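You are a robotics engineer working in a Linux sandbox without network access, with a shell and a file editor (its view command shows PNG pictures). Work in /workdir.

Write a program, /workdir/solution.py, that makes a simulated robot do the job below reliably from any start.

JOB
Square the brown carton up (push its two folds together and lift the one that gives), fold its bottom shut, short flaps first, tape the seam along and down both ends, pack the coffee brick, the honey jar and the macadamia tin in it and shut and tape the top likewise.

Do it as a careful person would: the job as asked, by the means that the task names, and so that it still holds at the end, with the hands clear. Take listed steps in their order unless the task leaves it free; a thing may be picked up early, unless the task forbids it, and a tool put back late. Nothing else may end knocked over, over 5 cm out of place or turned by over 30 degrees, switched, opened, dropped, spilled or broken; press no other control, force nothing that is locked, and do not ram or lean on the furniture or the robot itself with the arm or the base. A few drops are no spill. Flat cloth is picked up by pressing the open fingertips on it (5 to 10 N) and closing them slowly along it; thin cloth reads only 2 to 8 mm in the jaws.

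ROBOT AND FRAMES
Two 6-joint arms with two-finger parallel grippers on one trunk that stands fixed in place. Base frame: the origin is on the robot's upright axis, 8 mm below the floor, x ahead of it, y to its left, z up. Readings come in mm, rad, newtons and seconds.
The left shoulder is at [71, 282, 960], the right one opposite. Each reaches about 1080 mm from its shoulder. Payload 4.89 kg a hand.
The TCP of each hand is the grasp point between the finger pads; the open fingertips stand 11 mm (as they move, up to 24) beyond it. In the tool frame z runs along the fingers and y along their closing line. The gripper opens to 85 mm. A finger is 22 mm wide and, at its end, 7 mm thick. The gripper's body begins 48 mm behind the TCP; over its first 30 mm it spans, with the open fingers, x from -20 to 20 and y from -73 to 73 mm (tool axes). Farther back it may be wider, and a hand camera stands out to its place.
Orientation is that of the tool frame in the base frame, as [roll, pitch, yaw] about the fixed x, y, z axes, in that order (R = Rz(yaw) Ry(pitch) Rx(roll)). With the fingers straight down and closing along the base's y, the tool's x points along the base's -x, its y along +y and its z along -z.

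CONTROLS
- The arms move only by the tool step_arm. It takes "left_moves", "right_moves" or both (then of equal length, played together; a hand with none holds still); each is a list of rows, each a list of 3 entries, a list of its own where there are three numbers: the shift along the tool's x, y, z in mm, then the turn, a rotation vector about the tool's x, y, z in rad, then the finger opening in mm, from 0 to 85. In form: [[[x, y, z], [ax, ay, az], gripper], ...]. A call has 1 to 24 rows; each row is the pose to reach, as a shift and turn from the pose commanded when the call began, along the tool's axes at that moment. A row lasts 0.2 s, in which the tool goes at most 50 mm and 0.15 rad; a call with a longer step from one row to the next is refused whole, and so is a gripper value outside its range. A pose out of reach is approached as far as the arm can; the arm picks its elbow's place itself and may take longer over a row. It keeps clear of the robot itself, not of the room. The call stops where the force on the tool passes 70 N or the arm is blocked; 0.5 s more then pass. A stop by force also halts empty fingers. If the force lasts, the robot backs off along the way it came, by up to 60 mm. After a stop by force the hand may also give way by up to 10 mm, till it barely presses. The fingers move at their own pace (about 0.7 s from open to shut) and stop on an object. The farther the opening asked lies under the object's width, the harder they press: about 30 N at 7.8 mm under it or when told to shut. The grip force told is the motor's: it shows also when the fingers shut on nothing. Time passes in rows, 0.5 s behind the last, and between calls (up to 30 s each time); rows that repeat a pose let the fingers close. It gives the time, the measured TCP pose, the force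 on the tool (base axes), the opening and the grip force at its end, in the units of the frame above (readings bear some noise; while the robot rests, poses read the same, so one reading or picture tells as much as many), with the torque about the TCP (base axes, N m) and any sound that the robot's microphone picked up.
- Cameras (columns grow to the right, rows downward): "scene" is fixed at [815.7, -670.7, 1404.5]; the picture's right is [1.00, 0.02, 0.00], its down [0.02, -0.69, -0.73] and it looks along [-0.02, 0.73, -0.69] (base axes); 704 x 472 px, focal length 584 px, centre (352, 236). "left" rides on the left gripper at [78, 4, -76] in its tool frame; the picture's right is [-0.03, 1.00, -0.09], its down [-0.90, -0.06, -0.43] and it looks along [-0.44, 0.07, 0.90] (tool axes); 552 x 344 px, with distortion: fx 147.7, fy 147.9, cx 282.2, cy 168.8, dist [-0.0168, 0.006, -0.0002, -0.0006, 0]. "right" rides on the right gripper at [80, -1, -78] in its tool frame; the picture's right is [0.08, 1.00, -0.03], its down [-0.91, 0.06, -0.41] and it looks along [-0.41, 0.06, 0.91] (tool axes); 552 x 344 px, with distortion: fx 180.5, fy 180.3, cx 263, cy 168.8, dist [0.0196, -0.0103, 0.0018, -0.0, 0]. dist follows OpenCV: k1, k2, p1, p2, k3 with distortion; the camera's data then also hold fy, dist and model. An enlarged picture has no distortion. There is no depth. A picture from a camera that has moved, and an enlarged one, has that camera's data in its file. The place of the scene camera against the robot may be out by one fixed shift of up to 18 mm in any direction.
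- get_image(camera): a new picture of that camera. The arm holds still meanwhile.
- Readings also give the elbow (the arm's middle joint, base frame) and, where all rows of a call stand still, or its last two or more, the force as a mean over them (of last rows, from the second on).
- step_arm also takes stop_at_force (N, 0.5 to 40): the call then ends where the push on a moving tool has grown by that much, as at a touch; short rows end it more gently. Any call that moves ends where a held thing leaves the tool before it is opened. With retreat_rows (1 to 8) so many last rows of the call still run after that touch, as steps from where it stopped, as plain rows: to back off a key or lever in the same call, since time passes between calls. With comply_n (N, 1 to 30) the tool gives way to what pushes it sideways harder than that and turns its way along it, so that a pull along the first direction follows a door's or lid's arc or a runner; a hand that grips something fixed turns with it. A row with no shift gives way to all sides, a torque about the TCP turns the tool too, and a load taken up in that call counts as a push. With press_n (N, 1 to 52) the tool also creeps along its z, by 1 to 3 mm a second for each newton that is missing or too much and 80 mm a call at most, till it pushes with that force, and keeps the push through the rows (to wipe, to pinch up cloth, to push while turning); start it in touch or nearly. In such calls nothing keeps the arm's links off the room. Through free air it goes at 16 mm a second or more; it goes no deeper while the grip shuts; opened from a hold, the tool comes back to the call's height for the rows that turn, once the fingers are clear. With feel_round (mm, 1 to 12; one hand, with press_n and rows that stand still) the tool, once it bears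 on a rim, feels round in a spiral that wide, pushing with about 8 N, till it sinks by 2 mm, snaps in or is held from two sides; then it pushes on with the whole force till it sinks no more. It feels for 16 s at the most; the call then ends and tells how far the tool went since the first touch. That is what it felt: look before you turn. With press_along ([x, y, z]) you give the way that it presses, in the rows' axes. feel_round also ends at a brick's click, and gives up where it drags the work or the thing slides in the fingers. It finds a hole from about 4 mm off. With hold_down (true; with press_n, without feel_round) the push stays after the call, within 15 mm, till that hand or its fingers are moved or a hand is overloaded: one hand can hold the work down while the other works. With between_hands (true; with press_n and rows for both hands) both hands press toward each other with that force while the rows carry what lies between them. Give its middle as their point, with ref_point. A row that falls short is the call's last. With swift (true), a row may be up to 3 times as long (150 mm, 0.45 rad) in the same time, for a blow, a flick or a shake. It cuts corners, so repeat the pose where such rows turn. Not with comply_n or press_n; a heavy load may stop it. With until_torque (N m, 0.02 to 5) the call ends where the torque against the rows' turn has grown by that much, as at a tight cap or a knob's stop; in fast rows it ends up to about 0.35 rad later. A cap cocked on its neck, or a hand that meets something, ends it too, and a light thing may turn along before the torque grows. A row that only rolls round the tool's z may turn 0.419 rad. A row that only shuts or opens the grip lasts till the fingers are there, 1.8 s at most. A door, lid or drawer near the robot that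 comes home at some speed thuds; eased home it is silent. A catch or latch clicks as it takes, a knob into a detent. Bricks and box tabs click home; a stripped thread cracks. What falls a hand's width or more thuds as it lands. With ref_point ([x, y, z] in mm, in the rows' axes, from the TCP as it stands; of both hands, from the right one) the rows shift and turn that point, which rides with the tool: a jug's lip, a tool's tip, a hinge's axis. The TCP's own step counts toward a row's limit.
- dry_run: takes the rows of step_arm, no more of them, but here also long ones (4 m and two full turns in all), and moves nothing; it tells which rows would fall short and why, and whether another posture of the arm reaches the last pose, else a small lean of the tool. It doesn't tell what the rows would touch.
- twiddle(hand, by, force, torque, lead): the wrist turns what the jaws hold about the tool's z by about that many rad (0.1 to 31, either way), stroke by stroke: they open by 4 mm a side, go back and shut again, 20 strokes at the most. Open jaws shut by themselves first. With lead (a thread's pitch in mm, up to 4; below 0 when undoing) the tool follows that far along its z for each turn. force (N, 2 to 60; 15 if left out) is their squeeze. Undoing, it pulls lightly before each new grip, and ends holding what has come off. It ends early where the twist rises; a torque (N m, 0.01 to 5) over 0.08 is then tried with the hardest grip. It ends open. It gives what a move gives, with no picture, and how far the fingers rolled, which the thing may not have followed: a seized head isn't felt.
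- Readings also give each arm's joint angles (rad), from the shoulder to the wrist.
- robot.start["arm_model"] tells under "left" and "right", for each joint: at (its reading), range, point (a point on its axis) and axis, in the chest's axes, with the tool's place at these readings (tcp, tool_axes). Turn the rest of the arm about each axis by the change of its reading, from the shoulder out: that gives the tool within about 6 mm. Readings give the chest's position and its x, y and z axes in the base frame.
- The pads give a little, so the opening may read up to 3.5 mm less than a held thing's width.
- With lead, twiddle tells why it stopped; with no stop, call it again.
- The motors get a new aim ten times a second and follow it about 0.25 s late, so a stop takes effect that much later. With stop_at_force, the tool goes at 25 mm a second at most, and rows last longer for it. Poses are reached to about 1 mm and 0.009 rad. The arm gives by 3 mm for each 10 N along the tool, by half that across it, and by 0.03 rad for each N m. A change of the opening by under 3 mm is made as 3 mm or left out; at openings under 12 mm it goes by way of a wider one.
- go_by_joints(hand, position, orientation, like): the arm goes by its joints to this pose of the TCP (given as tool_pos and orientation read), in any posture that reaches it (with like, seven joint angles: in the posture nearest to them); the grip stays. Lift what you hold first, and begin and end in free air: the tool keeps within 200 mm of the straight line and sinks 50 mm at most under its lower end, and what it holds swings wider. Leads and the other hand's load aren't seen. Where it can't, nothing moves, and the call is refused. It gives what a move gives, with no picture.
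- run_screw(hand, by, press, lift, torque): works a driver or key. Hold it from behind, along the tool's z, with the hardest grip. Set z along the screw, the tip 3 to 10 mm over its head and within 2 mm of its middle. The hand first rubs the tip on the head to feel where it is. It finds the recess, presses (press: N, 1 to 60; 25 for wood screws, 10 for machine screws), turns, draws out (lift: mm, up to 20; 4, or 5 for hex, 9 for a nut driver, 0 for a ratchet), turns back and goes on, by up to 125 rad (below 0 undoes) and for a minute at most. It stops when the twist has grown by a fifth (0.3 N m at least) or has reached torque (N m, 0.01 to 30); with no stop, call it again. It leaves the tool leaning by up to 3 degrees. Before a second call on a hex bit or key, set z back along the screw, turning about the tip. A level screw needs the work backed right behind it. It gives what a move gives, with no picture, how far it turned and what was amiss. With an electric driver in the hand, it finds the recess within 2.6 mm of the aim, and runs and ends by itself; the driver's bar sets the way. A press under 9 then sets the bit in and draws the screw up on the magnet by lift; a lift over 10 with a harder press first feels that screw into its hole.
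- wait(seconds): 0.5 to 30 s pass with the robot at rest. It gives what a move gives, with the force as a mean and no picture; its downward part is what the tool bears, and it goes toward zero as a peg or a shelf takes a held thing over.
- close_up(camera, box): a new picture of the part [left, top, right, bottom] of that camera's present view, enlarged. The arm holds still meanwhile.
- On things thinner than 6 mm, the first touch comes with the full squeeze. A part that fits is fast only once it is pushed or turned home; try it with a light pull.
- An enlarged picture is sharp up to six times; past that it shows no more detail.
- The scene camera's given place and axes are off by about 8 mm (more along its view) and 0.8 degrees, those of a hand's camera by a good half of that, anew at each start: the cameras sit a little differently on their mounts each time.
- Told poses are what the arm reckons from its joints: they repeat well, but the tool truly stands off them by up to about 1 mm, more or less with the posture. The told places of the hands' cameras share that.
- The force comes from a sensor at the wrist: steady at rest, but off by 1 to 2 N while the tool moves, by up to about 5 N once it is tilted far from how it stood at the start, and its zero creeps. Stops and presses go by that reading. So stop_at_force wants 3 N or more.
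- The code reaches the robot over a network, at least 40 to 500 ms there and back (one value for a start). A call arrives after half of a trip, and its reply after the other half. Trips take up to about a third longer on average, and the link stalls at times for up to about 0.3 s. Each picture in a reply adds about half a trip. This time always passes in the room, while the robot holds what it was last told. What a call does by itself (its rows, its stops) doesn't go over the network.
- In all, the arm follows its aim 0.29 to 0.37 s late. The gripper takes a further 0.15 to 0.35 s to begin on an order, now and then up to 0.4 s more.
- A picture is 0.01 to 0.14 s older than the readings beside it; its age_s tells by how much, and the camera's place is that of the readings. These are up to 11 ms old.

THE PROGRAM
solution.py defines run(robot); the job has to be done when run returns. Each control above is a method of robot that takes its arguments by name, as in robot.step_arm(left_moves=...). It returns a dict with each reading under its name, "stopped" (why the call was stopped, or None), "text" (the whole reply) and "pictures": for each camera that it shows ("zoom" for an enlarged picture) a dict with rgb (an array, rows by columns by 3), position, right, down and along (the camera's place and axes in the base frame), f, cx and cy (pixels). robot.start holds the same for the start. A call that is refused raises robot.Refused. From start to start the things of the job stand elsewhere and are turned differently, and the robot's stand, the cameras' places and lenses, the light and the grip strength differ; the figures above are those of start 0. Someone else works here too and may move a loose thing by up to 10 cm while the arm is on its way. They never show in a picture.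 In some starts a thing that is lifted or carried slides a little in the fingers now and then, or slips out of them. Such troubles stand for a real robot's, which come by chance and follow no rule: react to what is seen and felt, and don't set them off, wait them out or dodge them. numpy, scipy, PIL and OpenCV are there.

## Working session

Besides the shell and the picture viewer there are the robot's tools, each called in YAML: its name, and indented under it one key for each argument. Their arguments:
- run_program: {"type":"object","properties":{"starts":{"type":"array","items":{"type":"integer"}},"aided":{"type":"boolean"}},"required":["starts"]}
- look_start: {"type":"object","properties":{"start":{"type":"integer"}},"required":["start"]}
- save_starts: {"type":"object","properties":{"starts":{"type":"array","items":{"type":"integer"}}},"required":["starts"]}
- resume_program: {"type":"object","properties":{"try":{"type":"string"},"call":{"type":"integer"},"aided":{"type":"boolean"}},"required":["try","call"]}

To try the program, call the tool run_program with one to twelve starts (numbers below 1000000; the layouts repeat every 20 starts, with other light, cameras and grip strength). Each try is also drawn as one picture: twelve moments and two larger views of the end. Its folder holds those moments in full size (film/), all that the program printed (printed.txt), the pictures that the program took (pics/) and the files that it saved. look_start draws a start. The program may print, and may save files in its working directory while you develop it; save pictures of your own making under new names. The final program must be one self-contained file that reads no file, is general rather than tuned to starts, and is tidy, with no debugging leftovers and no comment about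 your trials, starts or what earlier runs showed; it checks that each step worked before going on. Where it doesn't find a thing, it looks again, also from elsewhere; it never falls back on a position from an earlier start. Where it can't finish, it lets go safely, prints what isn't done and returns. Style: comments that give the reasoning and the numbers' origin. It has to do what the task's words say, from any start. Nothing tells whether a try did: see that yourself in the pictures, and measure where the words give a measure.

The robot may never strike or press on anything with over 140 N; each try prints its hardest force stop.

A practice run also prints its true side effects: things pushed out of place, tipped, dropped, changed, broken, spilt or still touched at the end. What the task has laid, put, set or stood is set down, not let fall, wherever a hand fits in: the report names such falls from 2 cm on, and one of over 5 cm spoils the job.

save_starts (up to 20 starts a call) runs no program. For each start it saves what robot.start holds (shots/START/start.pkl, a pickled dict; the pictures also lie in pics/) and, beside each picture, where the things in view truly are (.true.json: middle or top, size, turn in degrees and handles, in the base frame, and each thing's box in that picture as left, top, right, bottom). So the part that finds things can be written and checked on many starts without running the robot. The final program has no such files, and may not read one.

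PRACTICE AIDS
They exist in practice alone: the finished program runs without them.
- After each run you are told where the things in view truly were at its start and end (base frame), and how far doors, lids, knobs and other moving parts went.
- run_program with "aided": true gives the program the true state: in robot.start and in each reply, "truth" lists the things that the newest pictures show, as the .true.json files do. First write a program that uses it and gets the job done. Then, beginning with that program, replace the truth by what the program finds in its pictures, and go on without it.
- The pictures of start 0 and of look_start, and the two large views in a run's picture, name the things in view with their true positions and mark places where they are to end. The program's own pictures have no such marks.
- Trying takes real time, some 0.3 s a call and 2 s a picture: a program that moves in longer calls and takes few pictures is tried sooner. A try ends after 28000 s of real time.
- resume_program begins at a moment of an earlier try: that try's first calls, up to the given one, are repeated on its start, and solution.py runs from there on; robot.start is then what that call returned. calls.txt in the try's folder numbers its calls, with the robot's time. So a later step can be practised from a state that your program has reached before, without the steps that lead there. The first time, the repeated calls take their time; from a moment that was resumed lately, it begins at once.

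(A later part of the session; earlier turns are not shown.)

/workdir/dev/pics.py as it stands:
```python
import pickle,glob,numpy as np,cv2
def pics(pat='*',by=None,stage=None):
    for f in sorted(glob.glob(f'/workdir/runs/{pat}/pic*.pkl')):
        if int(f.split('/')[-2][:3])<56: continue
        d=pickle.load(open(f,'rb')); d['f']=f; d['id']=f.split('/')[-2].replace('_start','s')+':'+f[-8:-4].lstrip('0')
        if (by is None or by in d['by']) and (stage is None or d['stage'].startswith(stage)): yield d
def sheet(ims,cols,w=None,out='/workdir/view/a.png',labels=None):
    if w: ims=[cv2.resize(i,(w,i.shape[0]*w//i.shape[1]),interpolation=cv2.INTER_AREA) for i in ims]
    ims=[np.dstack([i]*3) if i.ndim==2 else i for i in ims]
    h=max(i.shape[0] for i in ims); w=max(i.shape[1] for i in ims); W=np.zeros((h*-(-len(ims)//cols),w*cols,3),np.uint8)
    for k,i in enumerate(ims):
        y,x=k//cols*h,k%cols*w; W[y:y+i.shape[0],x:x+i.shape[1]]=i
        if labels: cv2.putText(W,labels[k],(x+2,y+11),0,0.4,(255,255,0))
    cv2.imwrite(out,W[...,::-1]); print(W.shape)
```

View /workdir/view/a.png

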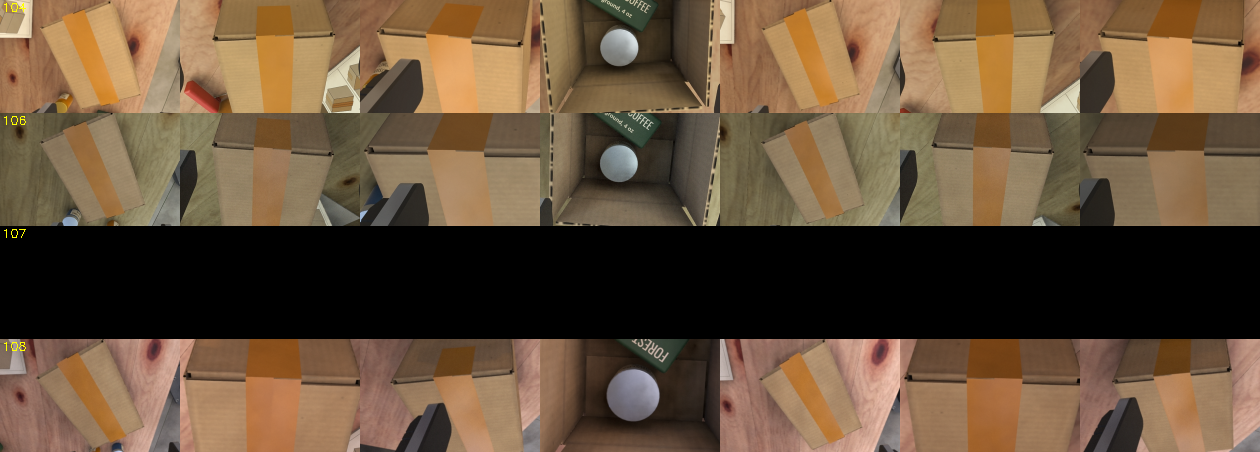

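```bash
cd /workdir && cat dev/proof.py; sed -n 1,420p solution.py
```

```text
import sys,json; sys.path.insert(0,'/workdir/dev')
from pics import *
ims=[];lab=[]
for r in sorted(glob.glob(f'/workdir/runs/{sys.argv[1]}*')):
    print(r.split('/')[-1],open(r+'/printed.txt').read().replace('; trying again.','').replace('\n',' | ')[:600])
    F=sorted(glob.glob(r+'/pics/*zoom.json'),key=lambda f:int(f.split('/')[-1].split('_')[0])); J=[json.load(open(f)) for f in F]
    P=np.array([j['position'] for j in J]); A=np.array([j['along'] for j in J])
    L=[i for i in range(len(F)-1) if np.hypot(P[i,0]-636,P[i,1]-243)<25 and P[i+1,1]<-200 and A[i,1]<-.2]
    ins=[i for i in range(len(F)) if np.hypot(P[i,0]-790,P[i,1]+66)<20 and A[i,2]<-.93 and 1100<P[i,2]<1145 and (len(L)<2 or i<L[-1]) and (P[i]!=P[i-1]).any()][-1:]
    sel=([L[0]-1,L[0],L[0]+1] if L else [])+ins+([L[-1]-1,L[-1],L[-1]+1] if len(L)>1 else [])
    row=[cv2.imread(F[i][:-4]+'png')[...,::-1] for i in sel]; ims+=row+[np.zeros((344,552,3),np.uint8)]*(7-len(row)); lab+=[r.split('start')[-1]]+['']*6
sheet(ims,7,180,labels=lab)
"""Erect a flat carton, tape its bottom, pack three goods in it and tape its top.

The hands' cameras find everything: known outlines are matched against the edges in a picture.
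Heights are then found by touch, and sticking and cutting of the tape are heard.  Every step ends
with a check; where that fails, the hands draw back and the step begins anew with a fresh look.

Units are mm, newtons and degrees.  Work on the carton is written in its own frame: x along its
length towards the robot's right, y across it away from the robot, z up from the table.
"""
import re
from itertools import product
from typing import NamedTuple

import cv2
import numpy as np
from scipy.optimize import least_squares
from scipy.spatial.transform import Rotation

HANDS = ('left', 'right')
SIDE = {'left': -1, 'right': 1}  # the end of the carton that each hand works at
X, Y, Z = np.eye(3)


class Trouble(Exception):
    """A step did not work out."""


class Slipped(Trouble):
    """The fingers missed a thing or lost it."""


# ---------------------------------------------------------------------------------- geometry

def vec(*values):
    return np.array(values, float)


def norm(v):
    return float(np.linalg.norm(v))


def unit(v):
    return v / norm(v)


def sin(degrees):
    return np.sin(np.radians(degrees))


def cos(degrees):
    return np.cos(np.radians(degrees))


def heading(v):
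    return float(np.degrees(np.arctan2(v[1], v[0])))


def wrap(degrees, period=360):
    return (degrees + period / 2) % period - period / 2


def rot(axis, degrees):
    return Rotation.from_rotvec(unit(axis) * np.radians(degrees)).as_matrix()


def rotvec(matrix):
    return Rotation.from_matrix(matrix).as_rotvec()


def steps(first, last, most):
    """Even steps of at most `most`, from after `first` up to `last`."""
    return np.linspace(first, last, max(1, int(np.ceil(abs(last - first) / most))) + 1)[1:]


class Pose(NamedTuple):
    """A hand's TCP position, its orientation and its finger opening."""
    p: np.ndarray
    R: np.ndarray
    g: float

    def moved(self, shift):
        return self._replace(p=self.p + shift)

    def up(self, height):
        return self.moved(height * Z)

    def back(self, distance):
        return self.moved(-distance * self.R[:, 2])

    def grip(self, opening):
        return self._replace(g=opening)

    def turned(self, turn, about):
        return Pose(about + turn @ (self.p - about), turn @ self.R, self.g)

    def distance(self, other):
        """Shift and turn in one measure; a turn counts by the way of the wrist, about 200 mm off."""
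        return norm(other.p - self.p) + 200 * norm(rotvec(self.R.T @ other.R))

    def towards(self, other, part):
        turn = Rotation.from_rotvec(part * rotvec(self.R.T @ other.R)).as_matrix()
        return Pose(self.p + part * (other.p - self.p), self.R @ turn, other.g)


class Place(NamedTuple):
    """An upright frame on the table.  Calling it takes a local point or pose to the base frame."""
    o: np.ndarray
    yaw: float

    @property
    def R(self):
        return rot(Z, self.yaw)

    def __call__(self, local):
        if isinstance(local, Pose):
            return Pose(self(local.p), self.R @ local.R, local.g)
        return self.o + np.asarray(local, float) @ self.R.T

    def local(self, point):
        return (point - self.o) @ self.R

    def shifted(self, x, y=0):
        return Place(self((x, y, 0)), self.yaw)

    def towards(self, other, part):
        return Place(self.o + part * (other.o - self.o), self.yaw + part * wrap(other.yaw - self.yaw))


# ------------------------------------------------------------------------ the arms and hands

FINGER = 11  # half a finger's width


def attitude(camera, lean=0):
    """Fingers down, the camera on the side with that heading, the wrist leaning to that side."""
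    return rot(Z, camera) @ rot(X, 180) @ rot(Y, -lean)


def finger_length(opening):
    """How far the fingertips stand beyond the TCP; the linkage draws them in as it opens."""
    return float(np.interp(opening, (0, 30, 45, 60, 75, 85), (24, 23.7, 22, 19, 15, 11.2)))


def tips_at(point, R, opening, edge=0):
    """The pose with the fingertips at a point: their camera-side edge (1), the other (-1) or the middle."""
    return Pose(vec(*point) - R @ vec(edge * FINGER, 0, finger_length(opening)), R, opening)


def hand_points(pose):
    """Corners of the fingertips, the finger linkage, the camera and the block opposite to it."""
    half = pose.g / 2
    parts = [(x, half + 7, finger_length(pose.g)) for x in (-FINGER, FINGER)]
    parts += [(x, half + 18, -20) for x in (-14, 14)] + [(x, half + 31, -48) for x in (-20, 20)]
    parts += [(x, 20, z) for x in (64, 98) for z in (-60, -94)] + [(-57, 20, -105)]
    return pose.p + np.array([(x, side * y, z) for x, y, z in parts for side in (-1, 1)]) @ pose.R.T


# Link lengths from robot.start['arm_model']; the left arm mirrors the right one.
SHOULDER = {hand: vec(60, -420 * SIDE[hand], 960) for hand in HANDS}
ARM_LENGTH, WRIST_ASIDE, WRIST_LINK, HAND_LENGTH = 425 + 392, 134, 100, 242
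MOST_ROLL = 172  # the last joint ends at 175 degrees either way


def wrist_link(hand, p, fingers):
    """Where the forearm ends (from the shoulder), and the direction of the link that follows it."""
    wrist = p - HAND_LENGTH * fingers - SHOULDER[hand]
    aside = np.degrees(np.arcsin(min(1, WRIST_ASIDE / norm(wrist[:2]))))
    across = rot(Z, heading(wrist) - SIDE[hand] * aside) @ Y
    link = unit(np.cross(fingers, across))
    return wrist - WRIST_LINK * link - (wrist @ across) * across, link


def roll_of(hand, pose):
    """The angle of the last joint in a pose."""
    link = wrist_link(hand, pose.p, pose.R[:, 2])[1]
    return heading((-link @ pose.R[:, 0], link @ pose.R[:, 1]))


def rolled(hand, p, fingers, roll):
    """The orientation with the fingers pointing that way and the last joint at that angle."""
    link = wrist_link(hand, p, fingers)[1]
    return np.column_stack([-link, np.cross(link, fingers), fingers]) @ rot(Z, roll)


def stretch(hand, pose):
    """How straight the arm is in a pose: 1 is the end of its reach."""
    return norm(wrist_link(hand, pose.p, pose.R[:, 2])[0]) / ARM_LENGTH


def reachable(hand, *poses):
    return all(stretch(hand, pose) < 0.985 and abs(roll_of(hand, pose)) < MOST_ROLL for pose in poses)


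def within_reach(hand, pose):
    """A pose in free air, drawn level towards the shoulder as far as it has to be."""
    while stretch(hand, pose) > 0.98:
        pose = pose.moved(5 * unit((SHOULDER[hand] - pose.p) * (1, 1, 0)))
    return pose


# Row lengths.  A stop takes effect 0.3 s late and the arm is about 3 N/mm stiff, so only at
# the slow pace does a touch that was not expected stay harmless.
FAST, STEADY, SLOW = 48, 24, 8


class Arms:
    """Moves both hands through poses in the base frame and keeps the newest readings."""

    def __init__(self, robot):
        self.robot = robot
        self.readings = dict(robot.start)
        self.heard = []
        self.holding = {}  # the least width of what each hand holds
        self.aim = {hand: self.pose(hand) for hand in HANDS}  # where each hand is meant to be
        self.sent = dict(self.aim)  # what the robot's rows count from: a stop resets it for both hands

    def call(self, control, **arguments):
        try:
            reply = getattr(self.robot, control)(**arguments)
        except self.robot.Refused as refusal:
            raise Trouble(str(refusal)) from refusal
        self.readings.update(reply)
        for line in re.findall(r'^heard:(.*)$', reply['text'], re.M):
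            self.heard += re.findall(r'\w+', line)
        return reply

    def pose(self, hand):
        R = Rotation.from_euler('xyz', self.readings[hand + '_orientation']).as_matrix()
        opening = float(np.clip(self.readings[hand + '_grip_width'], 0, 85))
        return Pose(vec(*self.readings[hand + '_tool_pos']), R, opening)

    def force(self, hand):
        return vec(*self.readings[hand + '_wrist_force'])

    def rows(self, ways, pace):
        """Cut the ways into rows; both hands pass their n-th waypoints together."""
        rows, here = [], dict(self.aim)
        most_turn = min(0.145, pace / 130)  # a row may turn by 0.15 rad at most
        for i in range(max(map(len, ways.values()))):
            goal = {hand: way[i] if i < len(way) else here[hand] for hand, way in ways.items()}
            need = max(max(norm(goal[h].p - here[h].p) / pace, norm(rotvec(here[h].R.T @ goal[h].R)) / most_turn)
                       for h in HANDS)
            count = max(1, int(np.ceil(need)))
            rows += [{h: here[h].towards(goal[h], (k + 1) / count) for h in HANDS} for k in range(count)]
            here = goal
        return rows

    def move(self, left=(), right=(), pace=FAST, touch=None):
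        """Go through the waypoints; with `touch`, only until that force is felt, and tell whether it was."""
        ways = {'left': list(left), 'right': list(right)}
        rows = self.rows(ways, pace)
        while rows:
            batch = rows[:24]  # as many as a call takes
            arguments = {} if touch is None else {'stop_at_force': touch}
            for hand, (p, R, _) in self.sent.items():
                arguments[hand + '_moves'] = [
                    [(R.T @ (row[hand].p - p)).tolist(), rotvec(R.T @ row[hand].R).tolist(), float(row[hand].g)]
                    for row in batch]
            reply = self.call('step_arm', **arguments)
            why = reply['stopped'] or ('out of reach' in reply['text'] and 'a pose is out of reach')
            if not why:
                self.aim, self.sent, rows = dict(batch[-1]), dict(batch[-1]), rows[24:]
                self.check_holds()
                continue
            done = int(np.argmin([sum(row[h].distance(self.pose(h)) for h in HANDS) for row in batch]))
            self.sent = {hand: self.pose(hand).grip(batch[done][hand].g) for hand in HANDS}
            self.aim.update({hand: self.sent[hand] for hand in HANDS if ways[hand]})
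            self.check_holds()
            if 'held thing' in why:  # also told when a finger leaves card that it only pressed on
                rows = rows[min(done + 1, len(rows) - 1):] if pace < FAST / 2 else rows[done:]
            elif touch and reply['stopped']:
                return True
            else:
                raise Trouble(why)
        return False

    def ease(self, **ways):
        """Go through waypoints near things, and stop at a touch that was not meant."""
        if self.move(pace=5, touch=15, **ways):  # well over the sensor's drift, well under any harm
            raise Trouble('a hand met something on its way')

    def feel(self, hand, goal, newtons=4):
        """Go towards a pose until something bears the hand; it stays there, and its pose is told."""
        if not self.move(pace=3, touch=newtons, **{hand: [goal]}):
            raise Trouble(f'the {hand} hand found nothing to rest on')
        self.aim[hand] = goal.up(self.pose(hand).p[2] - goal.p[2])
        return self.aim[hand]

    def check_holds(self):
        """Fingers that have come closer than a held thing is wide have lost it."""
        for hand, width in list(self.holding.items()):
            if self.pose(hand).g < width:
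                del self.holding[hand]
                raise Slipped(f'the {hand} hand is empty')

    def swing(self, hand, goal, start=None):
        """A straight way to a pose on which the last joint turns round the side where it has no end stop."""
        start = start or self.aim[hand]
        rolls = roll_of(hand, start), roll_of(hand, goal)
        way = []
        for part in np.arange(1, 6) / 6:
            p = start.towards(goal, part).p
            fingers = unit((1 - part) * start.R[:, 2] + part * goal.R[:, 2])
            way.append(Pose(p, rolled(hand, p, fingers, np.interp(part, (0, 1), rolls)), goal.g))
        return way + [goal]

    def travel(self, **goals):
        self.move(**{hand: self.swing(hand, goal) for hand, goal in goals.items()})

    def set_grip(self, hand, opening):
        """Open or shut the fingers in place and tell the opening that they come to."""
        self.move(**{hand: [self.aim[hand].grip(opening)] * 2})
        return self.pose(hand).g

    def grasp(self, hand, width, squeeze):
        """Shut the fingers by `squeeze` under a thing's width; from now on, losing it raises Slipped."""
        self.holding[hand] = width - 5  # the pads give up to 3.5 mm
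        self.set_grip(hand, width - squeeze)

    def release(self, hand, opening):
        self.holding.pop(hand, None)
        self.set_grip(hand, opening)

    def press(self, hands, way, newtons, zero, limit, stiffness=3.5):
        """Creep that way until each hand pushes with that force over its `zero` reading.

        Unlike a stop by force this leaves the other hand's hold alone.
        """
        start = dict(self.aim)
        for _ in range(20):
            missing = {hand: newtons + (self.force(hand) - zero[hand]) @ way for hand in hands}
            if all(abs(lack) < 0.7 + 0.1 * newtons for lack in missing.values()):
                return
            if any((self.aim[hand].p - start[hand].p) @ way > limit for hand in hands):
                raise Trouble('there is nothing to press on')
            self.move(pace=SLOW, **{hand: [self.aim[hand].moved(way * np.clip(lack / stiffness, -5, 5))]
                                    for hand, lack in missing.items()})


# -------------------------------------------------------------------------------- the things

# The carton as measured with the hands.  Flat, it runs from its left fold over the hinge between
# the lower walls to its right fold.  Erected, sizes go to the middle of the 4 mm board.
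FLAT_LENGTH, FLAT_HEIGHT = 360, 12
LONG_WALL, SHORT_WALL, BOARD = 210, 150, 4
HALF_LENGTH, HALF_WIDTH, WALL_HEIGHT, FLAP = 107, 77, 102, 75


class Stance(NamedTuple):
    """A way that the erected carton stands."""
    middle: float  # height of the middle of its walls
    top: float  # height of the rectangle that shows from above
    near: float  # that rectangle's sides
    far: float
    lines: tuple = ()  # the creases or the tape's edges along it


# These follow from the sizes above: walls of 102, flaps of 75, and 4 more for each board on top.
TUBE = Stance(77, 157, -126, 126, (-50, 50))
OPEN_ON_FLAPS = Stance(127, 251, -77, 77)
SHUT_ON_FLAPS = Stance(127, 180, -78, 78, (-24, 24))
ON_SIDE = Stance(77, 157, -126, 52, (-50,))
OPEN_ON_BOTTOM = Stance(53, 177, -77, 77)
SHUT_ON_BOTTOM = Stance(53, 106, -78, 78, (-24, 24))


class Thing(NamedTuple):
    """A block or an upright cylinder on the table."""
    name: str
    length: float
    width: float
    height: float
    round: bool = False
    place: Place = None

    def fallen(self):
        """A cylinder on its side, as a block."""
        return self._replace(length=self.height, height=self.width, round=False)

    def distance(self, points):
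        """How far points lie outside its footprint."""
        xy = np.abs(self.place.local(np.atleast_2d(points))[:, :2])
        if self.round:
            return np.hypot(*xy.T) - self.width / 2
        return np.hypot(*np.maximum(xy - (self.length / 2, self.width / 2), 0).T)


BRICK = Thing('coffee brick', 100, 50, 50)
JAR = Thing('honey jar', 51, 51, 66, True)
TIN = Thing('macadamia tin', 55, 55, 58, True)
GOODS = {good.name: good for good in (BRICK, JAR, TIN)}

# The hand's ways into the carton, as (x, y, lift, camera heading).  It is 136 mm wide and, with its
# camera, 155 mm deep, and the opening is 150 by 210: it has most room, 10 mm a side, at 30 to 35
# degrees to the length.  Once inside, it turns the brick further across to leave the ends free.
WAYS_IN = {
    BRICK.name: ((10, 5, 190, -145), (10, 5, 40, -145), (10, 18, 20, -122)),
    JAR.name: ((-10, -13, 190, 150), (35, -13, 120, 150), (64, -12, 70, 150), (64, -11, 20, 150)),
    TIN.name: ((-64, 13, 190, -30), (-64, 13, 20, -31)),
}

# The tape gun lies on its plate.  Its frame: x from the handle to the roller, y to the side where
# the tape comes off, z up; the origin is under the middle of its outline.
GUN_HEIGHT, GUN_HANDLE = 58, 22
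GUN_OUTLINE = vec((-153, -31, 0), (-153, -9, 0), (-2, 45, 0), (36, 62, 0), (74, 45, 0), (154, -40, 0), (150, -63, 0))
GUN_GRIP, GUN_TAIL = vec(-54, -20, 29), vec(-128, -20, 29)
GUN_ROLLER, ROLLER_RADIUS = vec(141.5, -50.5, 29), 12.5
# Taken at 45 degrees, the handle's tail rests against the palm, so the heavy head cannot droop.
GUN_HOLD = attitude(0, -45)


class Shape(NamedTuple):
    """How a thing looks from above, in its own frame."""
    height: float  # of the face that shows most
    period: float  # the turn after which it looks the same; 0 for any
    solids: list  # the corners of its convex parts
    rims: list  # further convex outlines
    paint: tuple  # the lowest and the highest hues of the solids

    @property
```

```bash
cd /workdir && cp solution.py old/final_070.py && cp -r src old/src_070 && tail -50 solution.py
```

```text
    def tape(self):
        if not self.cut:
            self.lay_tape()
            self.cut_tape()
        if not self.is_home(*self.find_gun()):
            self.take_gun()
            self.return_gun()
        if not self.taped():
            self.cut = False
            raise Trouble('the tape does not cover the seam and both ends')

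    def taped(self):
        """Whether tape shows along the seam and at least 30 mm down both ends."""
        arms, top, end = self.arms, self.stance.top, HALF_LENGTH + BOARD / 2
        self.rest('left')
        self.find_carton(self.box, self.stance)
        along = self.eyes.taped('right', self.carton, vec(-96, 0, top), vec(96, 0, top))
        views = {hand: Pose(vec(230 * side, 0, top + 140), attitude(90 - 90 * side, 10), 85)
                 for hand, side in SIDE.items()}
        arms.travel(**{hand: within_reach(hand, self.carton(pose)) for hand, pose in views.items()})
        down = [self.eyes.taped(hand, self.carton, vec(end * side, 0, top - 10), vec(end * side, 0, top - 38))
                for hand, side in SIDE.items()]
        self.rest(*HANDS)
        return along and all(down)


def run(robot):
    job = Job(robot)
    plan = [
        ('find the things', job.persist, job.survey),
        ('make room for the carton', job.clear_table),
        ('square the carton up', job.persist, job.square),
        ('turn its bottom up', job.stand_up),
        ('fold the bottom shut', job.persist, job.fold_flaps),
        ('tape the bottom', job.persist, job.tape),
        ('turn the carton over', job.turn_over),
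        ('pack the goods', job.pack),
        ('fold the top shut', job.persist, job.fold_flaps),
        ('tape the top', job.persist, job.tape),
    ]
    for done, (_, step, *arguments) in enumerate(plan):
        try:
            step(*arguments)
        except Trouble as trouble:
            job.pinned = False  # so the left hand leaves the flaps, too
            job.recover()
            print(f'Stopped, because {trouble}.  Not done:', ', '.join(what for what, *_ in plan[done:]))
            return
    print('The carton is packed, shut and taped.')
```

run_program:
  starts: [109,110,111,112,113,114]

```text
start 109: the program ran to its end; ended at 1059 s after 670 calls; force stops 0; side effects: farm gun on the floor; picture: runs/070_start109/film.png
truly, at the start (base frame, mm): coffee brick middle [1003.0, 124.0, 756.0], turned -148.0 degrees; brown carton inside top [792.0, -203.0, 810.0], turned -114.0 degrees; honey jar middle [800.0, -45.0, 764.0], turned 7.0 degrees; macadamia tin middle [802.0, 78.0, 760.0], turned 44.0 degrees; brown carton back bottom flap middle [690.0, -322.0, 742.0], turned to 0.0 degrees (shut 90.0, open 0.0); brown carton right bottom flap middle [681.0, -351.0, 735.0], turned to -0.0 degrees (shut 90.0, open 0.0); brown carton front bottom flap middle [752.0, -185.0, 733.0], turned to 0.0 degrees (shut 90.0, open 0.0); brown carton left bottom flap middle [768.0, -159.0, 739.0], turned to 0.0 degrees (shut 90.0, open 0.0); brown carton back wall middle [771.0, -358.0, 742.0], turned to 178.0 degrees (shut 90.0, open 0.0)
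truly, at the end (base frame, mm): brown carton middle [743.0, -65.0, 858.0], turned -57.0 degrees; coffee brick middle [910.0, 275.0, 756.0], turned 90.0 degrees; brown carton inside top [808.0, -24.0, 902.0], turned -57.0 degrees; honey jar middle [810.0, 315.0, 764.0], turned 37.0 degrees; macadamia tin middle [749.0, 236.0, 760.0], turned 59.0 degrees; brown carton left bottom flap middle [771.0, 35.0, 904.0], turned to 90.0 degrees (shut 90.0, open 0.0); brown carton left wall middle [750.0, 67.0, 858.0], turned to 90.3 degrees (shut 90.0, open 0.0); brown carton back bottom flap middle [840.0, -2.0, 908.0], turned to 90.3 degrees (shut 90.0, open 0.0); brown carton back wall middle [872.0, 19.0, 858.0], turned to 89.7 degrees (shut 90.0, open 0.0); brown carton front bottom flap middle [775.0, -44.0, 908.0], turned to 90.3 degrees (shut 90.0, open 0.0); brown carton left top flap middle [750.0, 67.0, 773.0], turned to 0.0 degrees (shut 90.0, open 0.0); brown carton right bottom flap middle [845.0, -81.0, 904.0], turned to 90.0 degrees (shut 90.0, open 0.0); brown carton back top flap middle [872.0, 19.0, 769.0], turned to 0.0 degrees (shut 90.0, open 0.0); brown carton right wall middle [866.0, -113.0, 858.0], turned to 90.3 degrees (shut 90.0, open 0.0)
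truly, parts that move: brown carton back bottom flap turns from 90 (shut) to 0 (open) degrees: 0 at the start, -0.5 to 90.3 on the way, 90.3 at the end; brown carton right bottom flap turns from 90 (shut) to 0 (open) degrees: -0 at the start, -0 to 91.5 on the way, 90 at the end; brown carton front bottom flap turns from 90 (shut) to 0 (open) degrees: 0 at the start, 0 to 90.3 on the way, 90.3 at the end; brown carton left bottom flap turns from 90 (shut) to 0 (open) degrees: 0 at the start, 0 to 91.6 on the way, 90 at the end; brown carton back wall turns from 90 (shut) to 0 (open) degrees: 178 at the start, 45 to 178 on the way, 89.7 at the end; brown carton left wall turns from 90 (shut) to 0 (open) degrees: 2 at the start, 2 to 135 on the way, 90.3 at the end; brown carton left top flap turns from 90 (shut) to 0 (open) degrees: 0 at the start, 0 to 0 on the way, 0 at the end; brown carton front top flap turns from 90 (shut) to 0 (open) degrees: 0 at the start, -0.5 to 1.7 on the way, 1 at the end
tape: the right hand is empty; trying again.
tape: the right hand is empty; trying again.
tape: the tape gun is nowhere to be seen; trying again.
tape: the tape gun is nowhere to be seen; trying again.
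tape: the tape gun is nowhere to be seen; trying again.
Stopped, because the tape gun is nowhere to be seen.  Not done: tape the bottom, turn the carton over, pack the goods, fold the top shut, tape the top

start 110: the program ran to its end; ended at 1230 s after 565 calls; force stops 0; side effects: none; picture: runs/070_start110/film.png
truly, at the start (base frame, mm): coffee brick middle [763.0, 131.0, 766.0], turned 23.0 degrees; brown carton inside top [823.0, -157.0, 819.0], turned -142.0 degrees; honey jar middle [832.0, 236.0, 774.0], turned -178.0 degrees; macadamia tin middle [715.0, -101.0, 770.0], turned -47.0 degrees; brown carton right bottom flap middle [657.0, -237.0, 745.0], turned to -0.0 degrees (shut 90.0, open 0.0); brown carton back bottom flap middle [678.0, -215.0, 752.0], turned to 0.0 degrees (shut 90.0, open 0.0); brown carton right wall middle [709.0, -304.0, 745.0], turned to 2.0 degrees (shut 90.0, open 0.0); brown carton back wall middle [733.0, -285.0, 752.0], turned to 178.0 degrees (shut 90.0, open 0.0); brown carton right top flap middle [762.0, -371.0, 745.0], turned to -0.0 degrees (shut 90.0, open 0.0); brown carton back top flap middle [788.0, -355.0, 752.0], turned to 0.0 degrees (shut 90.0, open 0.0)
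truly, at the end (base frame, mm): brown carton middle [878.0, 18.0, 793.0], turned -57.0 degrees; coffee brick middle [824.0, -20.0, 773.0], turned 1.0 degrees; brown carton inside top [814.0, -24.0, 749.0], turned -57.0 degrees; honey jar middle [842.0, -83.0, 781.0], turned 95.0 degrees; macadamia tin middle [790.0, 40.0, 777.0], turned 80.0 degrees; brown carton left top flap middle [775.0, 34.0, 840.0], turned to 90.0 degrees (shut 90.0, open 0.0); red tape gun middle [873.0, -503.0, 770.0], turned 29.0 degrees; brown carton left wall middle [754.0, 66.0, 793.0], turned to 90.4 degrees (shut 90.0, open 0.0); brown carton front top flap middle [846.0, -3.0, 844.0], turned to 90.3 degrees (shut 90.0, open 0.0); brown carton back top flap middle [781.0, -44.0, 844.0], turned to 90.3 degrees (shut 90.0, open 0.0); brown carton left bottom flap middle [775.0, 34.0, 746.0], turned to 89.7 degrees (shut 90.0, open 0.0); brown carton right top flap middle [851.0, -81.0, 840.0], turned to 90.0 degrees (shut 90.0, open 0.0); brown carton back wall middle [749.0, -65.0, 793.0], turned to 89.6 degrees (shut 90.0, open 0.0); brown carton front bottom flap middle [846.0, -3.0, 743.0], turned to 90.0 degrees (shut 90.0, open 0.0)
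truly, parts that move: brown carton right bottom flap turns from 90 (shut) to 0 (open) degrees: -0 at the start, -0 to 91.2 on the way, 89.7 at the end; brown carton back bottom flap turns from 90 (shut) to 0 (open) degrees: 0 at the start, -0.3 to 90.3 on the way, 90 at the end; brown carton right wall turns from 90 (shut) to 0 (open) degrees: 2 at the start, 2 to 135 on the way, 90.4 at the end; brown carton back wall turns from 90 (shut) to 0 (open) degrees: 178 at the start, 45 to 178 on the way, 89.6 at the end; brown carton right top flap turns from 90 (shut) to 0 (open) degrees: -0 at the start, -0 to 90.9 on the way, 90 at the end; brown carton back top flap turns from 90 (shut) to 0 (open) degrees: 0 at the start, -0.4 to 90.3 on the way, 90.3 at the end; brown carton left wall turns from 90 (shut) to 0 (open) degrees: 2 at the start, 2 to 135 on the way, 90.4 at the end; brown carton front top flap turns from 90 (shut) to 0 (open) degrees: 0 at the start, -0.5 to 90.3 on the way, 90.3 at the end
The carton is packed, shut and taped.

start 111: the program ran to its end; ended at 1034 s after 572 calls; force stops 0; side effects: none; picture: runs/070_start111/film.png
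truly, at the start (base frame, mm): brown carton middle [839.0, -120.0, 734.0], turned -87.0 degrees; coffee brick middle [837.0, 145.0, 757.0], turned 69.0 degrees; brown carton inside top [794.0, -123.0, 811.0], turned -87.0 degrees; honey jar middle [736.0, 98.0, 765.0], turned -69.0 degrees; macadamia tin middle [984.0, 182.0, 761.0], turned 29.0 degrees; brown carton back bottom flap middle [758.0, -275.0, 743.0], turned to 0.0 degrees (shut 90.0, open 0.0); brown carton back wall middle [847.0, -270.0, 743.0], turned to 178.0 degrees (shut 90.0, open 0.0); brown carton back top flap middle [935.0, -266.0, 743.0], turned to 0.0 degrees (shut 90.0, open 0.0); red tape gun middle [920.0, -537.0, 761.0], turned 17.0 degrees; brown carton front bottom flap middle [750.0, -125.0, 734.0], turned to 0.0 degrees (shut 90.0, open 0.0); brown carton left bottom flap middle [753.0, -95.0, 740.0], turned to 0.0 degrees (shut 90.0, open 0.0); brown carton left wall middle [837.0, -90.0, 740.0], turned to 2.0 degrees (shut 90.0, open 0.0); brown carton front top flap middle [928.0, -116.0, 734.0], turned to 0.0 degrees (shut 90.0, open 0.0)
truly, at the end (base frame, mm): brown carton middle [876.0, 19.0, 785.0], turned -56.0 degrees; coffee brick middle [819.0, -22.0, 764.0], turned 1.0 degrees; brown carton inside top [813.0, -24.0, 740.0], turned -56.0 degrees; honey jar middle [841.0, -81.0, 772.0], turned -141.0 degrees; macadamia tin middle [790.0, 39.0, 768.0], turned 138.0 degrees; brown carton left top flap middle [773.0, 33.0, 831.0], turned to 90.0 degrees (shut 90.0, open 0.0); brown carton left wall middle [753.0, 65.0, 785.0], turned to 90.6 degrees (shut 90.0, open 0.0); brown carton front top flap middle [845.0, -3.0, 835.0], turned to 90.3 degrees (shut 90.0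, open 0.0); red tape gun middle [922.0, -537.0, 761.0], turned 16.0 degrees; brown carton back top flap middle [779.0, -44.0, 835.0], turned to 90.3 degrees (shut 90.0, open 0.0); brown carton left bottom flap middle [773.0, 33.0, 738.0], turned to 89.7 degrees (shut 90.0, open 0.0); brown carton right top flap middle [851.0, -80.0, 831.0], turned to 90.0 degrees (shut 90.0, open 0.0); brown carton back wall middle [748.0, -65.0, 785.0], turned to 89.3 degrees (shut 90.0, open 0.0); brown carton front bottom flap middle [845.0, -3.0, 734.0], turned to 90.0 degrees (shut 90.0, open 0.0)
truly, parts that move: brown carton back bottom flap turns from 90 (shut) to 0 (open) degrees: 0 at the start, -0.3 to 90.3 on the way, 90 at the end; brown carton back wall turns from 90 (shut) to 0 (open) degrees: 178 at the start, 45 to 178 on the way, 89.3 at the end; brown carton back top flap turns from 90 (shut) to 0 (open) degrees: 0 at the start, 0 to 90.3 on the way, 90.3 at the end; brown carton front bottom flap turns from 90 (shut) to 0 (open) degrees: 0 at the start, 0 to 90.3 on the way, 90 at the end; brown carton left bottom flap turns from 90 (shut) to 0 (open) degrees: 0 at the start, 0 to 90.7 on the way, 89.7 at the end; brown carton left wall turns from 90 (shut) to 0 (open) degrees: 2 at the start, 2 to 135 on the way, 90.6 at the end; brown carton front top flap turns from 90 (shut) to 0 (open) degrees: 0 at the start, -0.6 to 90.3 on the way, 90.3 at the end; brown carton left top flap turns from 90 (shut) to 0 (open) degrees: 0 at the start, 0 to 90.6 on the way, 90 at the end
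The carton is packed, shut and taped.

start 112: the program ran to its end; ended at 1264 s after 576 calls; force stops 0; side effects: none; picture: runs/070_start112/film.png
truly, at the start (base frame, mm): brown carton middle [750.0, -235.0, 747.0], turned -99.0 degrees; coffee brick middle [799.0, -57.0, 770.0], turned -178.0 degrees; brown carton inside top [706.0, -227.0, 824.0], turned -99.0 degrees; honey jar middle [754.0, 121.0, 778.0], turned 65.0 degrees; macadamia tin middle [926.0, -14.0, 774.0], turned -179.0 degrees; brown carton back bottom flap middle [638.0, -368.0, 756.0], turned to 0.0 degrees (shut 90.0, open 0.0); brown carton back wall middle [725.0, -383.0, 756.0], turned to 178.0 degrees (shut 90.0, open 0.0); brown carton back top flap middle [813.0, -397.0, 756.0], turned to 0.0 degrees (shut 90.0, open 0.0); red tape gun middle [841.0, -594.0, 774.0], turned 54.0 degrees; brown carton front bottom flap middle [663.0, -220.0, 747.0], turned to 0.0 degrees (shut 90.0, open 0.0); brown carton left bottom flap middle [671.0, -191.0, 753.0], turned to 0.0 degrees (shut 90.0, open 0.0); brown carton left wall middle [755.0, -205.0, 753.0], turned to 2.0 degrees (shut 90.0, open 0.0); brown carton front top flap middle [838.0, -249.0, 747.0], turned to 0.0 degrees (shut 90.0, open 0.0); brown carton left top flap middle [839.0, -219.0, 753.0], turned to 0.0 degrees (shut 90.0, open 0.0)
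truly, at the end (base frame, mm): brown carton middle [876.0, 18.0, 798.0], turned -57.0 degrees; coffee brick middle [820.0, -21.0, 777.0], turned -179.0 degrees; brown carton inside top [812.0, -24.0, 753.0], turned -57.0 degrees; honey jar middle [839.0, -82.0, 785.0], turned -6.0 degrees; macadamia tin middle [788.0, 40.0, 781.0], turned -73.0 degrees; brown carton left top flap middle [774.0, 33.0, 844.0], turned to 90.0 degrees (shut 90.0, open 0.0); red tape gun middle [843.0, -593.0, 774.0], turned 53.0 degrees; brown carton left wall middle [753.0, 65.0, 798.0], turned to 90.0 degrees (shut 90.0, open 0.0); brown carton front top flap middle [844.0, -3.0, 848.0], turned to 90.3 degrees (shut 90.0, open 0.0); brown carton back top flap middle [779.0, -45.0, 848.0], turned to 90.3 degrees (shut 90.0, open 0.0); brown carton left bottom flap middle [774.0, 33.0, 751.0], turned to 89.7 degrees (shut 90.0, open 0.0); brown carton right top flap middle [849.0, -81.0, 844.0], turned to 90.0 degrees (shut 90.0, open 0.0); brown carton back wall middle [747.0, -66.0, 798.0], turned to 90.0 degrees (shut 90.0, open 0.0); brown carton front bottom flap middle [844.0, -3.0, 747.0], turned to 90.0 degrees (shut 90.0, open 0.0)
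truly, parts that move: brown carton back bottom flap turns from 90 (shut) to 0 (open) degrees: 0 at the start, 0 to 90.3 on the way, 90 at the end; brown carton back wall turns from 90 (shut) to 0 (open) degrees: 178 at the start, 45 to 178 on the way, 90 at the end; brown carton back top flap turns from 90 (shut) to 0 (open) degrees: 0 at the start, -0.1 to 90.3 on the way, 90.3 at the end; brown carton front bottom flap turns from 90 (shut) to 0 (open) degrees: 0 at the start, 0 to 90.3 on the way, 90 at the end; brown carton left bottom flap turns from 90 (shut) to 0 (open) degrees: 0 at the start, 0 to 90.5 on the way, 89.7 at the end; brown carton left wall turns from 90 (shut) to 0 (open) degrees: 2 at the start, 2 to 135 on the way, 90 at the end; brown carton front top flap turns from 90 (shut) to 0 (open) degrees: 0 at the start, -0.4 to 90.3 on the way, 90.3 at the end; brown carton left top flap turns from 90 (shut) to 0 (open) degrees: 0 at the start, 0 to 90.8 on the way, 90 at the end
The carton is packed, shut and taped.

start 113: the program ran to its end; ended at 1032 s after 587 calls; force stops 0; side effects: none; picture: runs/070_start113/film.png
truly, at the start (base frame, mm): brown carton middle [752.0, -128.0, 735.0], turned -87.0 degrees; coffee brick middle [953.0, 43.0, 759.0], turned -153.0 degrees; brown carton inside top [708.0, -130.0, 812.0], turned -87.0 degrees; honey jar middle [845.0, 182.0, 767.0], turned -132.0 degrees; macadamia tin middle [808.0, 29.0, 763.0], turned -158.0 degrees; brown carton right bottom flap middle [678.0, -312.0, 738.0], turned to -0.0 degrees (shut 90.0, open 0.0); brown carton back bottom flap middle [672.0, -282.0, 744.0], turned to 0.0 degrees (shut 90.0, open 0.0); brown carton right wall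 middle [763.0, -307.0, 738.0], turned to 2.0 degrees (shut 90.0, open 0.0); brown carton back wall middle [761.0, -277.0, 744.0], turned to 178.0 degrees (shut 90.0, open 0.0); brown carton right top flap middle [847.0, -302.0, 738.0], turned to -0.0 degrees (shut 90.0, open 0.0); brown carton back top flap middle [850.0, -272.0, 744.0], turned to 0.0 degrees (shut 90.0, open 0.0); brown carton front bottom flap middle [664.0, -133.0, 735.0], turned to 0.0 degrees (shut 90.0, open 0.0); brown carton left bottom flap middle [666.0, -102.0, 742.0], turned to 0.0 degrees (shut 90.0, open 0.0); brown carton left wall middle [751.0, -97.0, 742.0], turned to 2.0 degrees (shut 90.0, open 0.0); red tape gun middle [877.0, -599.0, 763.0], turned 21.0 degrees; brown carton front top flap middle [841.0, -123.0, 735.0], turned to 0.0 degrees (shut 90.0, open 0.0)
truly, at the end (base frame, mm): brown carton middle [876.0, 18.0, 786.0], turned -57.0 degrees; coffee brick middle [822.0, -21.0, 766.0], turned 1.0 degrees; brown carton inside top [812.0, -24.0, 741.0], turned -57.0 degrees; honey jar middle [842.0, -82.0, 774.0], turned 141.0 degrees; macadamia tin middle [791.0, 35.0, 770.0], turned -53.0 degrees; brown carton left top flap middle [775.0, 33.0, 833.0], turned to 90.0 degrees (shut 90.0, open 0.0); brown carton left wall middle [754.0, 65.0, 786.0], turned to 89.4 degrees (shut 90.0, open 0.0); red tape gun middle [879.0, -598.0, 763.0], turned 21.0 degrees; brown carton front top flap middle [845.0, -3.0, 836.0], turned to 90.3 degrees (shut 90.0, open 0.0); brown carton back top flap middle [781.0, -46.0, 836.0], turned to 90.3 degrees (shut 90.0, open 0.0); brown carton left bottom flap middle [775.0, 33.0, 739.0], turned to 89.7 degrees (shut 90.0, open 0.0); brown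 carton right top flap middle [850.0, -82.0, 833.0], turned to 90.0 degrees (shut 90.0, open 0.0); brown carton back wall middle [749.0, -67.0, 786.0], turned to 90.6 degrees (shut 90.0, open 0.0); brown carton front bottom flap middle [845.0, -3.0, 735.0], turned to 90.0 degrees (shut 90.0, open 0.0)
truly, parts that move: brown carton right bottom flap turns from 90 (shut) to 0 (open) degrees: -0 at the start, -0 to 90.9 on the way, 89.7 at the end; brown carton back bottom flap turns from 90 (shut) to 0 (open) degrees: 0 at the start, 0 to 90.3 on the way, 90 at the end; brown carton right wall turns from 90 (shut) to 0 (open) degrees: 2 at the start, 2 to 135 on the way, 89.4 at the end; brown carton back wall turns from 90 (shut) to 0 (open) degrees: 178 at the start, 45 to 178 on the way, 90.6 at the end; brown carton right top flap turns from 90 (shut) to 0 (open) degrees: -0 at the start, -0 to 91.1 on the way, 90 at the end; brown carton back top flap turns from 90 (shut) to 0 (open) degrees: 0 at the start, 0 to 90.3 on the way, 90.3 at the end; brown carton front bottom flap turns from 90 (shut) to 0 (open) degrees: 0 at the start, 0 to 90.3 on the way, 90 at the end; brown carton left bottom flap turns from 90 (shut) to 0 (open) degrees: 0 at the start, 0 to 90.3 on the way, 89.7 at the end
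put_aside: the left hand is empty; trying again.
The carton is packed, shut and taped.

start 114: the program ran to its end; ended at 1101 s after 623 calls; force stops 0; side effects: none; picture: runs/070_start114/film.png
truly, at the start (base frame, mm): brown carton middle [819.0, -189.0, 746.0], turned -87.0 degrees; coffee brick middle [965.0, 106.0, 770.0], turned -7.0 degrees; brown carton inside top [774.0, -192.0, 823.0], turned -87.0 degrees; honey jar middle [836.0, 44.0, 778.0], turned -82.0 degrees; macadamia tin middle [788.0, 129.0, 774.0], turned 11.0 degrees; brown carton left bottom flap middle [732.0, -164.0, 753.0], turned to 0.0 degrees (shut 90.0, open 0.0); brown carton front bottom flap middle [730.0, -194.0, 746.0], turned to 0.0 degrees (shut 90.0, open 0.0); brown carton back bottom flap middle [738.0, -344.0, 756.0], turned to 0.0 degrees (shut 90.0, open 0.0); brown carton right bottom flap middle [744.0, -374.0, 749.0], turned to -0.0 degrees (shut 90.0, open 0.0); brown carton left wall middle [817.0, -159.0, 753.0], turned to 2.0 degrees (shut 90.0, open 0.0)
truly, at the end (base frame, mm): brown carton middle [877.0, 17.0, 797.0], turned -57.0 degrees; coffee brick middle [820.0, -25.0, 777.0], turned 0.0 degrees; brown carton inside top [813.0, -25.0, 752.0], turned -57.0 degrees; honey jar middle [841.0, -85.0, 785.0], turned -153.0 degrees; macadamia tin middle [791.0, 35.0, 781.0], turned 119.0 degrees; brown carton left top flap middle [776.0, 32.0, 844.0], turned to 90.0 degrees (shut 90.0, open 0.0); brown carton left wall middle [755.0, 64.0, 797.0], turned to 89.8 degrees (shut 90.0, open 0.0); brown carton front top flap middle [845.0, -4.0, 848.0], turned to 90.3 degrees (shut 90.0, open 0.0); brown carton back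 top flap middle [781.0, -46.0, 848.0], turned to 90.3 degrees (shut 90.0, open 0.0); red tape gun middle [963.0, -526.0, 774.0], turned 1.0 degrees; brown carton left bottom flap middle [776.0, 32.0, 750.0], turned to 89.7 degrees (shut 90.0, open 0.0); brown carton right top flap middle [851.0, -83.0, 844.0], turned to 90.0 degrees (shut 90.0, open 0.0); brown carton back wall middle [749.0, -67.0, 797.0], turned to 90.2 degrees (shut 90.0, open 0.0); brown carton front bottom flap middle [845.0, -4.0, 746.0], turned to 90.0 degrees (shut 90.0, open 0.0)
truly, parts that move: brown carton left bottom flap turns from 90 (shut) to 0 (open) degrees: 0 at the start, 0 to 91.1 on the way, 89.7 at the end; brown carton front bottom flap turns from 90 (shut) to 0 (open) degrees: 0 at the start, 0 to 90.3 on the way, 90 at the end; brown carton back bottom flap turns from 90 (shut) to 0 (open) degrees: 0 at the start, 0 to 90.3 on the way, 90 at the end; brown carton right bottom flap turns from 90 (shut) to 0 (open) degrees: -0 at the start, -0 to 90.8 on the way, 89.7 at the end; brown carton left wall turns from 90 (shut) to 0 (open) degrees: 2 at the start, 2 to 135 on the way, 89.8 at the end; brown carton back wall turns from 90 (shut) to 0 (open) degrees: 178 at the start, 45 to 178 on the way, 90.2 at the end; brown carton right wall turns from 90 (shut) to 0 (open) degrees: 2 at the start, 2 to 135 on the way, 89.8 at the end; brown carton back top flap turns from 90 (shut) to 0 (open) degrees: 0 at the start, -0.1 to 90.3 on the way, 90.3 at the end
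The carton is packed, shut and taped.
```

```bash
cd /workdir; ls runs/070_start109; ls runs/070_start109/film; wc -l runs/070_start109/calls.txt; sed -n 170,330p runs/070_start109/calls.txt | cut -c1-150
```

```text
calls.txt
film
film.png
pics
printed.txt
solution.py
00_0s.png
01_36s.png
02_74s.png
03_110s.png
04_164s.png
05_236s.png
06_373s.png
07_518s.png
08_674s.png
09_788s.png
10_923s.png
11_1059s.png
670 runs/070_start109/calls.txt
170 292.4 s step_arm
171 294.4 s step_arm
172 294.6 s close_up
173 296.7 s step_arm
174 296.9 s close_up
175 299.0 s step_arm
176 299.1 s close_up
177 302.8 s step_arm
178 303.0 s close_up
179 305.1 s step_arm
180 305.3 s close_up
181 307.4 s step_arm
182 307.5 s close_up
183 310.3 s step_arm
184 315.9 s step_arm
185 318.6 s step_arm
186 320.8 s step_arm
187 324.4 s step_arm
188 326.2 s step_arm
189 327.5 s step_arm
190 329.0 s step_arm
191 331.1 s step_arm
192 331.2 s close_up
193 333.4 s step_arm
194 333.5 s close_up
195 335.6 s step_arm
196 335.8 s close_up
197 339.8 s step_arm
198 342.6 s step_arm
199 345.6 s step_arm
200 348.1 s step_arm
201 350.7 s step_arm
202 352.7 s step_arm
203 354.2 s step_arm
204 356.9 s step_arm
205 358.9 s step_arm
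206 364.7 s step_arm
207 366.7 s step_arm
208 368.5 s step_arm
209 370.3 s step_arm
210 373.2 s step_arm
211 375.6 s step_arm
212 377.8 s step_arm
213 378.9 s step_arm
214 380.8 s step_arm
215 382.4 s step_arm
216 385.2 s step_arm
217 389.0 s step_arm
218 390.4 s step_arm
219 393.7 s step_arm
220 393.9 s close_up
221 394.7 s close_up
222 400.6 s step_arm
223 402.6 s step_arm
224 402.8 s close_up
225 403.5 s close_up
226 405.5 s step_arm
227 408.9 s step_arm
228 410.9 s step_arm
229 414.1 s step_arm
230 414.3 s close_up
231 420.0 s step_arm
232 421.2 s step_arm
233 422.3 s step_arm
234 422.4 s close_up
235 423.9 s step_arm
236 425.4 s step_arm
237 426.4 s step_arm
238 427.4 s step_arm
239 429.4 s step_arm
240 430.4 s step_arm
241 432.4 s step_arm
242 434.8 s step_arm
243 437.1 s step_arm
244 437.2 s close_up
245 438.8 s step_arm
246 440.2 s step_arm
247 441.2 s step_arm
248 442.2 s step_arm
249 444.6 s step_arm
250 447.1 s step_arm
251 449.4 s step_arm
252 452.4 s step_arm
253 454.3 s step_arm
254 454.5 s close_up
255 456.0 s step_arm
256 457.4 s step_arm
257 458.4 s step_arm
258 459.5 s step_arm
259 460.5 s step_arm
260 463.5 s step_arm
261 466.7 s step_arm
262 467.7 s step_arm
263 470.8 s step_arm
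264 473.8 s step_arm
265 477.2 s step_arm
266 480.4 s step_arm
267 481.4 s step_arm
268 481.6 s close_up
269 483.2 s step_arm
270 484.6 s step_arm
271 485.6 s step_arm
272 487.6 s step_arm
273 488.6 s step_arm
274 490.5 s step_arm
275 491.5 s step_arm
276 492.5 s step_arm
277 494.5 s step_arm
278 498.7 s step_arm
279 500.3 s step_arm
280 501.3 s step_arm
281 502.3 s step_arm
282 503.4 s step_arm
283 504.4 s step_arm
284 505.4 s step_arm
285 506.4 s step_arm
286 508.4 s step_arm
287 509.8 s step_arm
288 514.0 s step_arm
289 518.0 s step_arm
290 520.0 s step_arm
291 521.2 s step_arm
292 524.4 s step_arm
293 526.6 s step_arm
294 527.8 s step_arm
295 530.8 s step_arm
296 532.8 s step_arm
297 537.2 s step_arm
298 537.4 s close_up
299 539.5 s step_arm
300 539.7 s close_up
301 541.8 s step_arm
302 542.0 s close_up
303 546.2 s step_arm
304 550.8 s step_arm
305 553.1 s step_arm
306 555.3 s step_arm
307 557.2 s step_arm
308 558.4 s step_arm
309 559.4 s step_arm
310 561.4 s step_arm
311 561.6 s close_up
312 563.7 s step_arm
313 563.9 s close_up
314 566.0 s step_arm
315 566.1 s close_up
316 569.5 s step_arm
317 572.4 s step_arm
318 576.5 s step_arm
319 576.6 s close_up
320 577.5 s close_up
321 578.0 s close_up
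322 578.5 s close_up
323 578.9 s close_up
324 581.7 s step_arm
325 581.9 s close_up
326 582.5 s close_up
327 586.7 s step_arm
328 589.7 s step_arm
329 590.7 s step_arm
330 591.7 s step_arm
```

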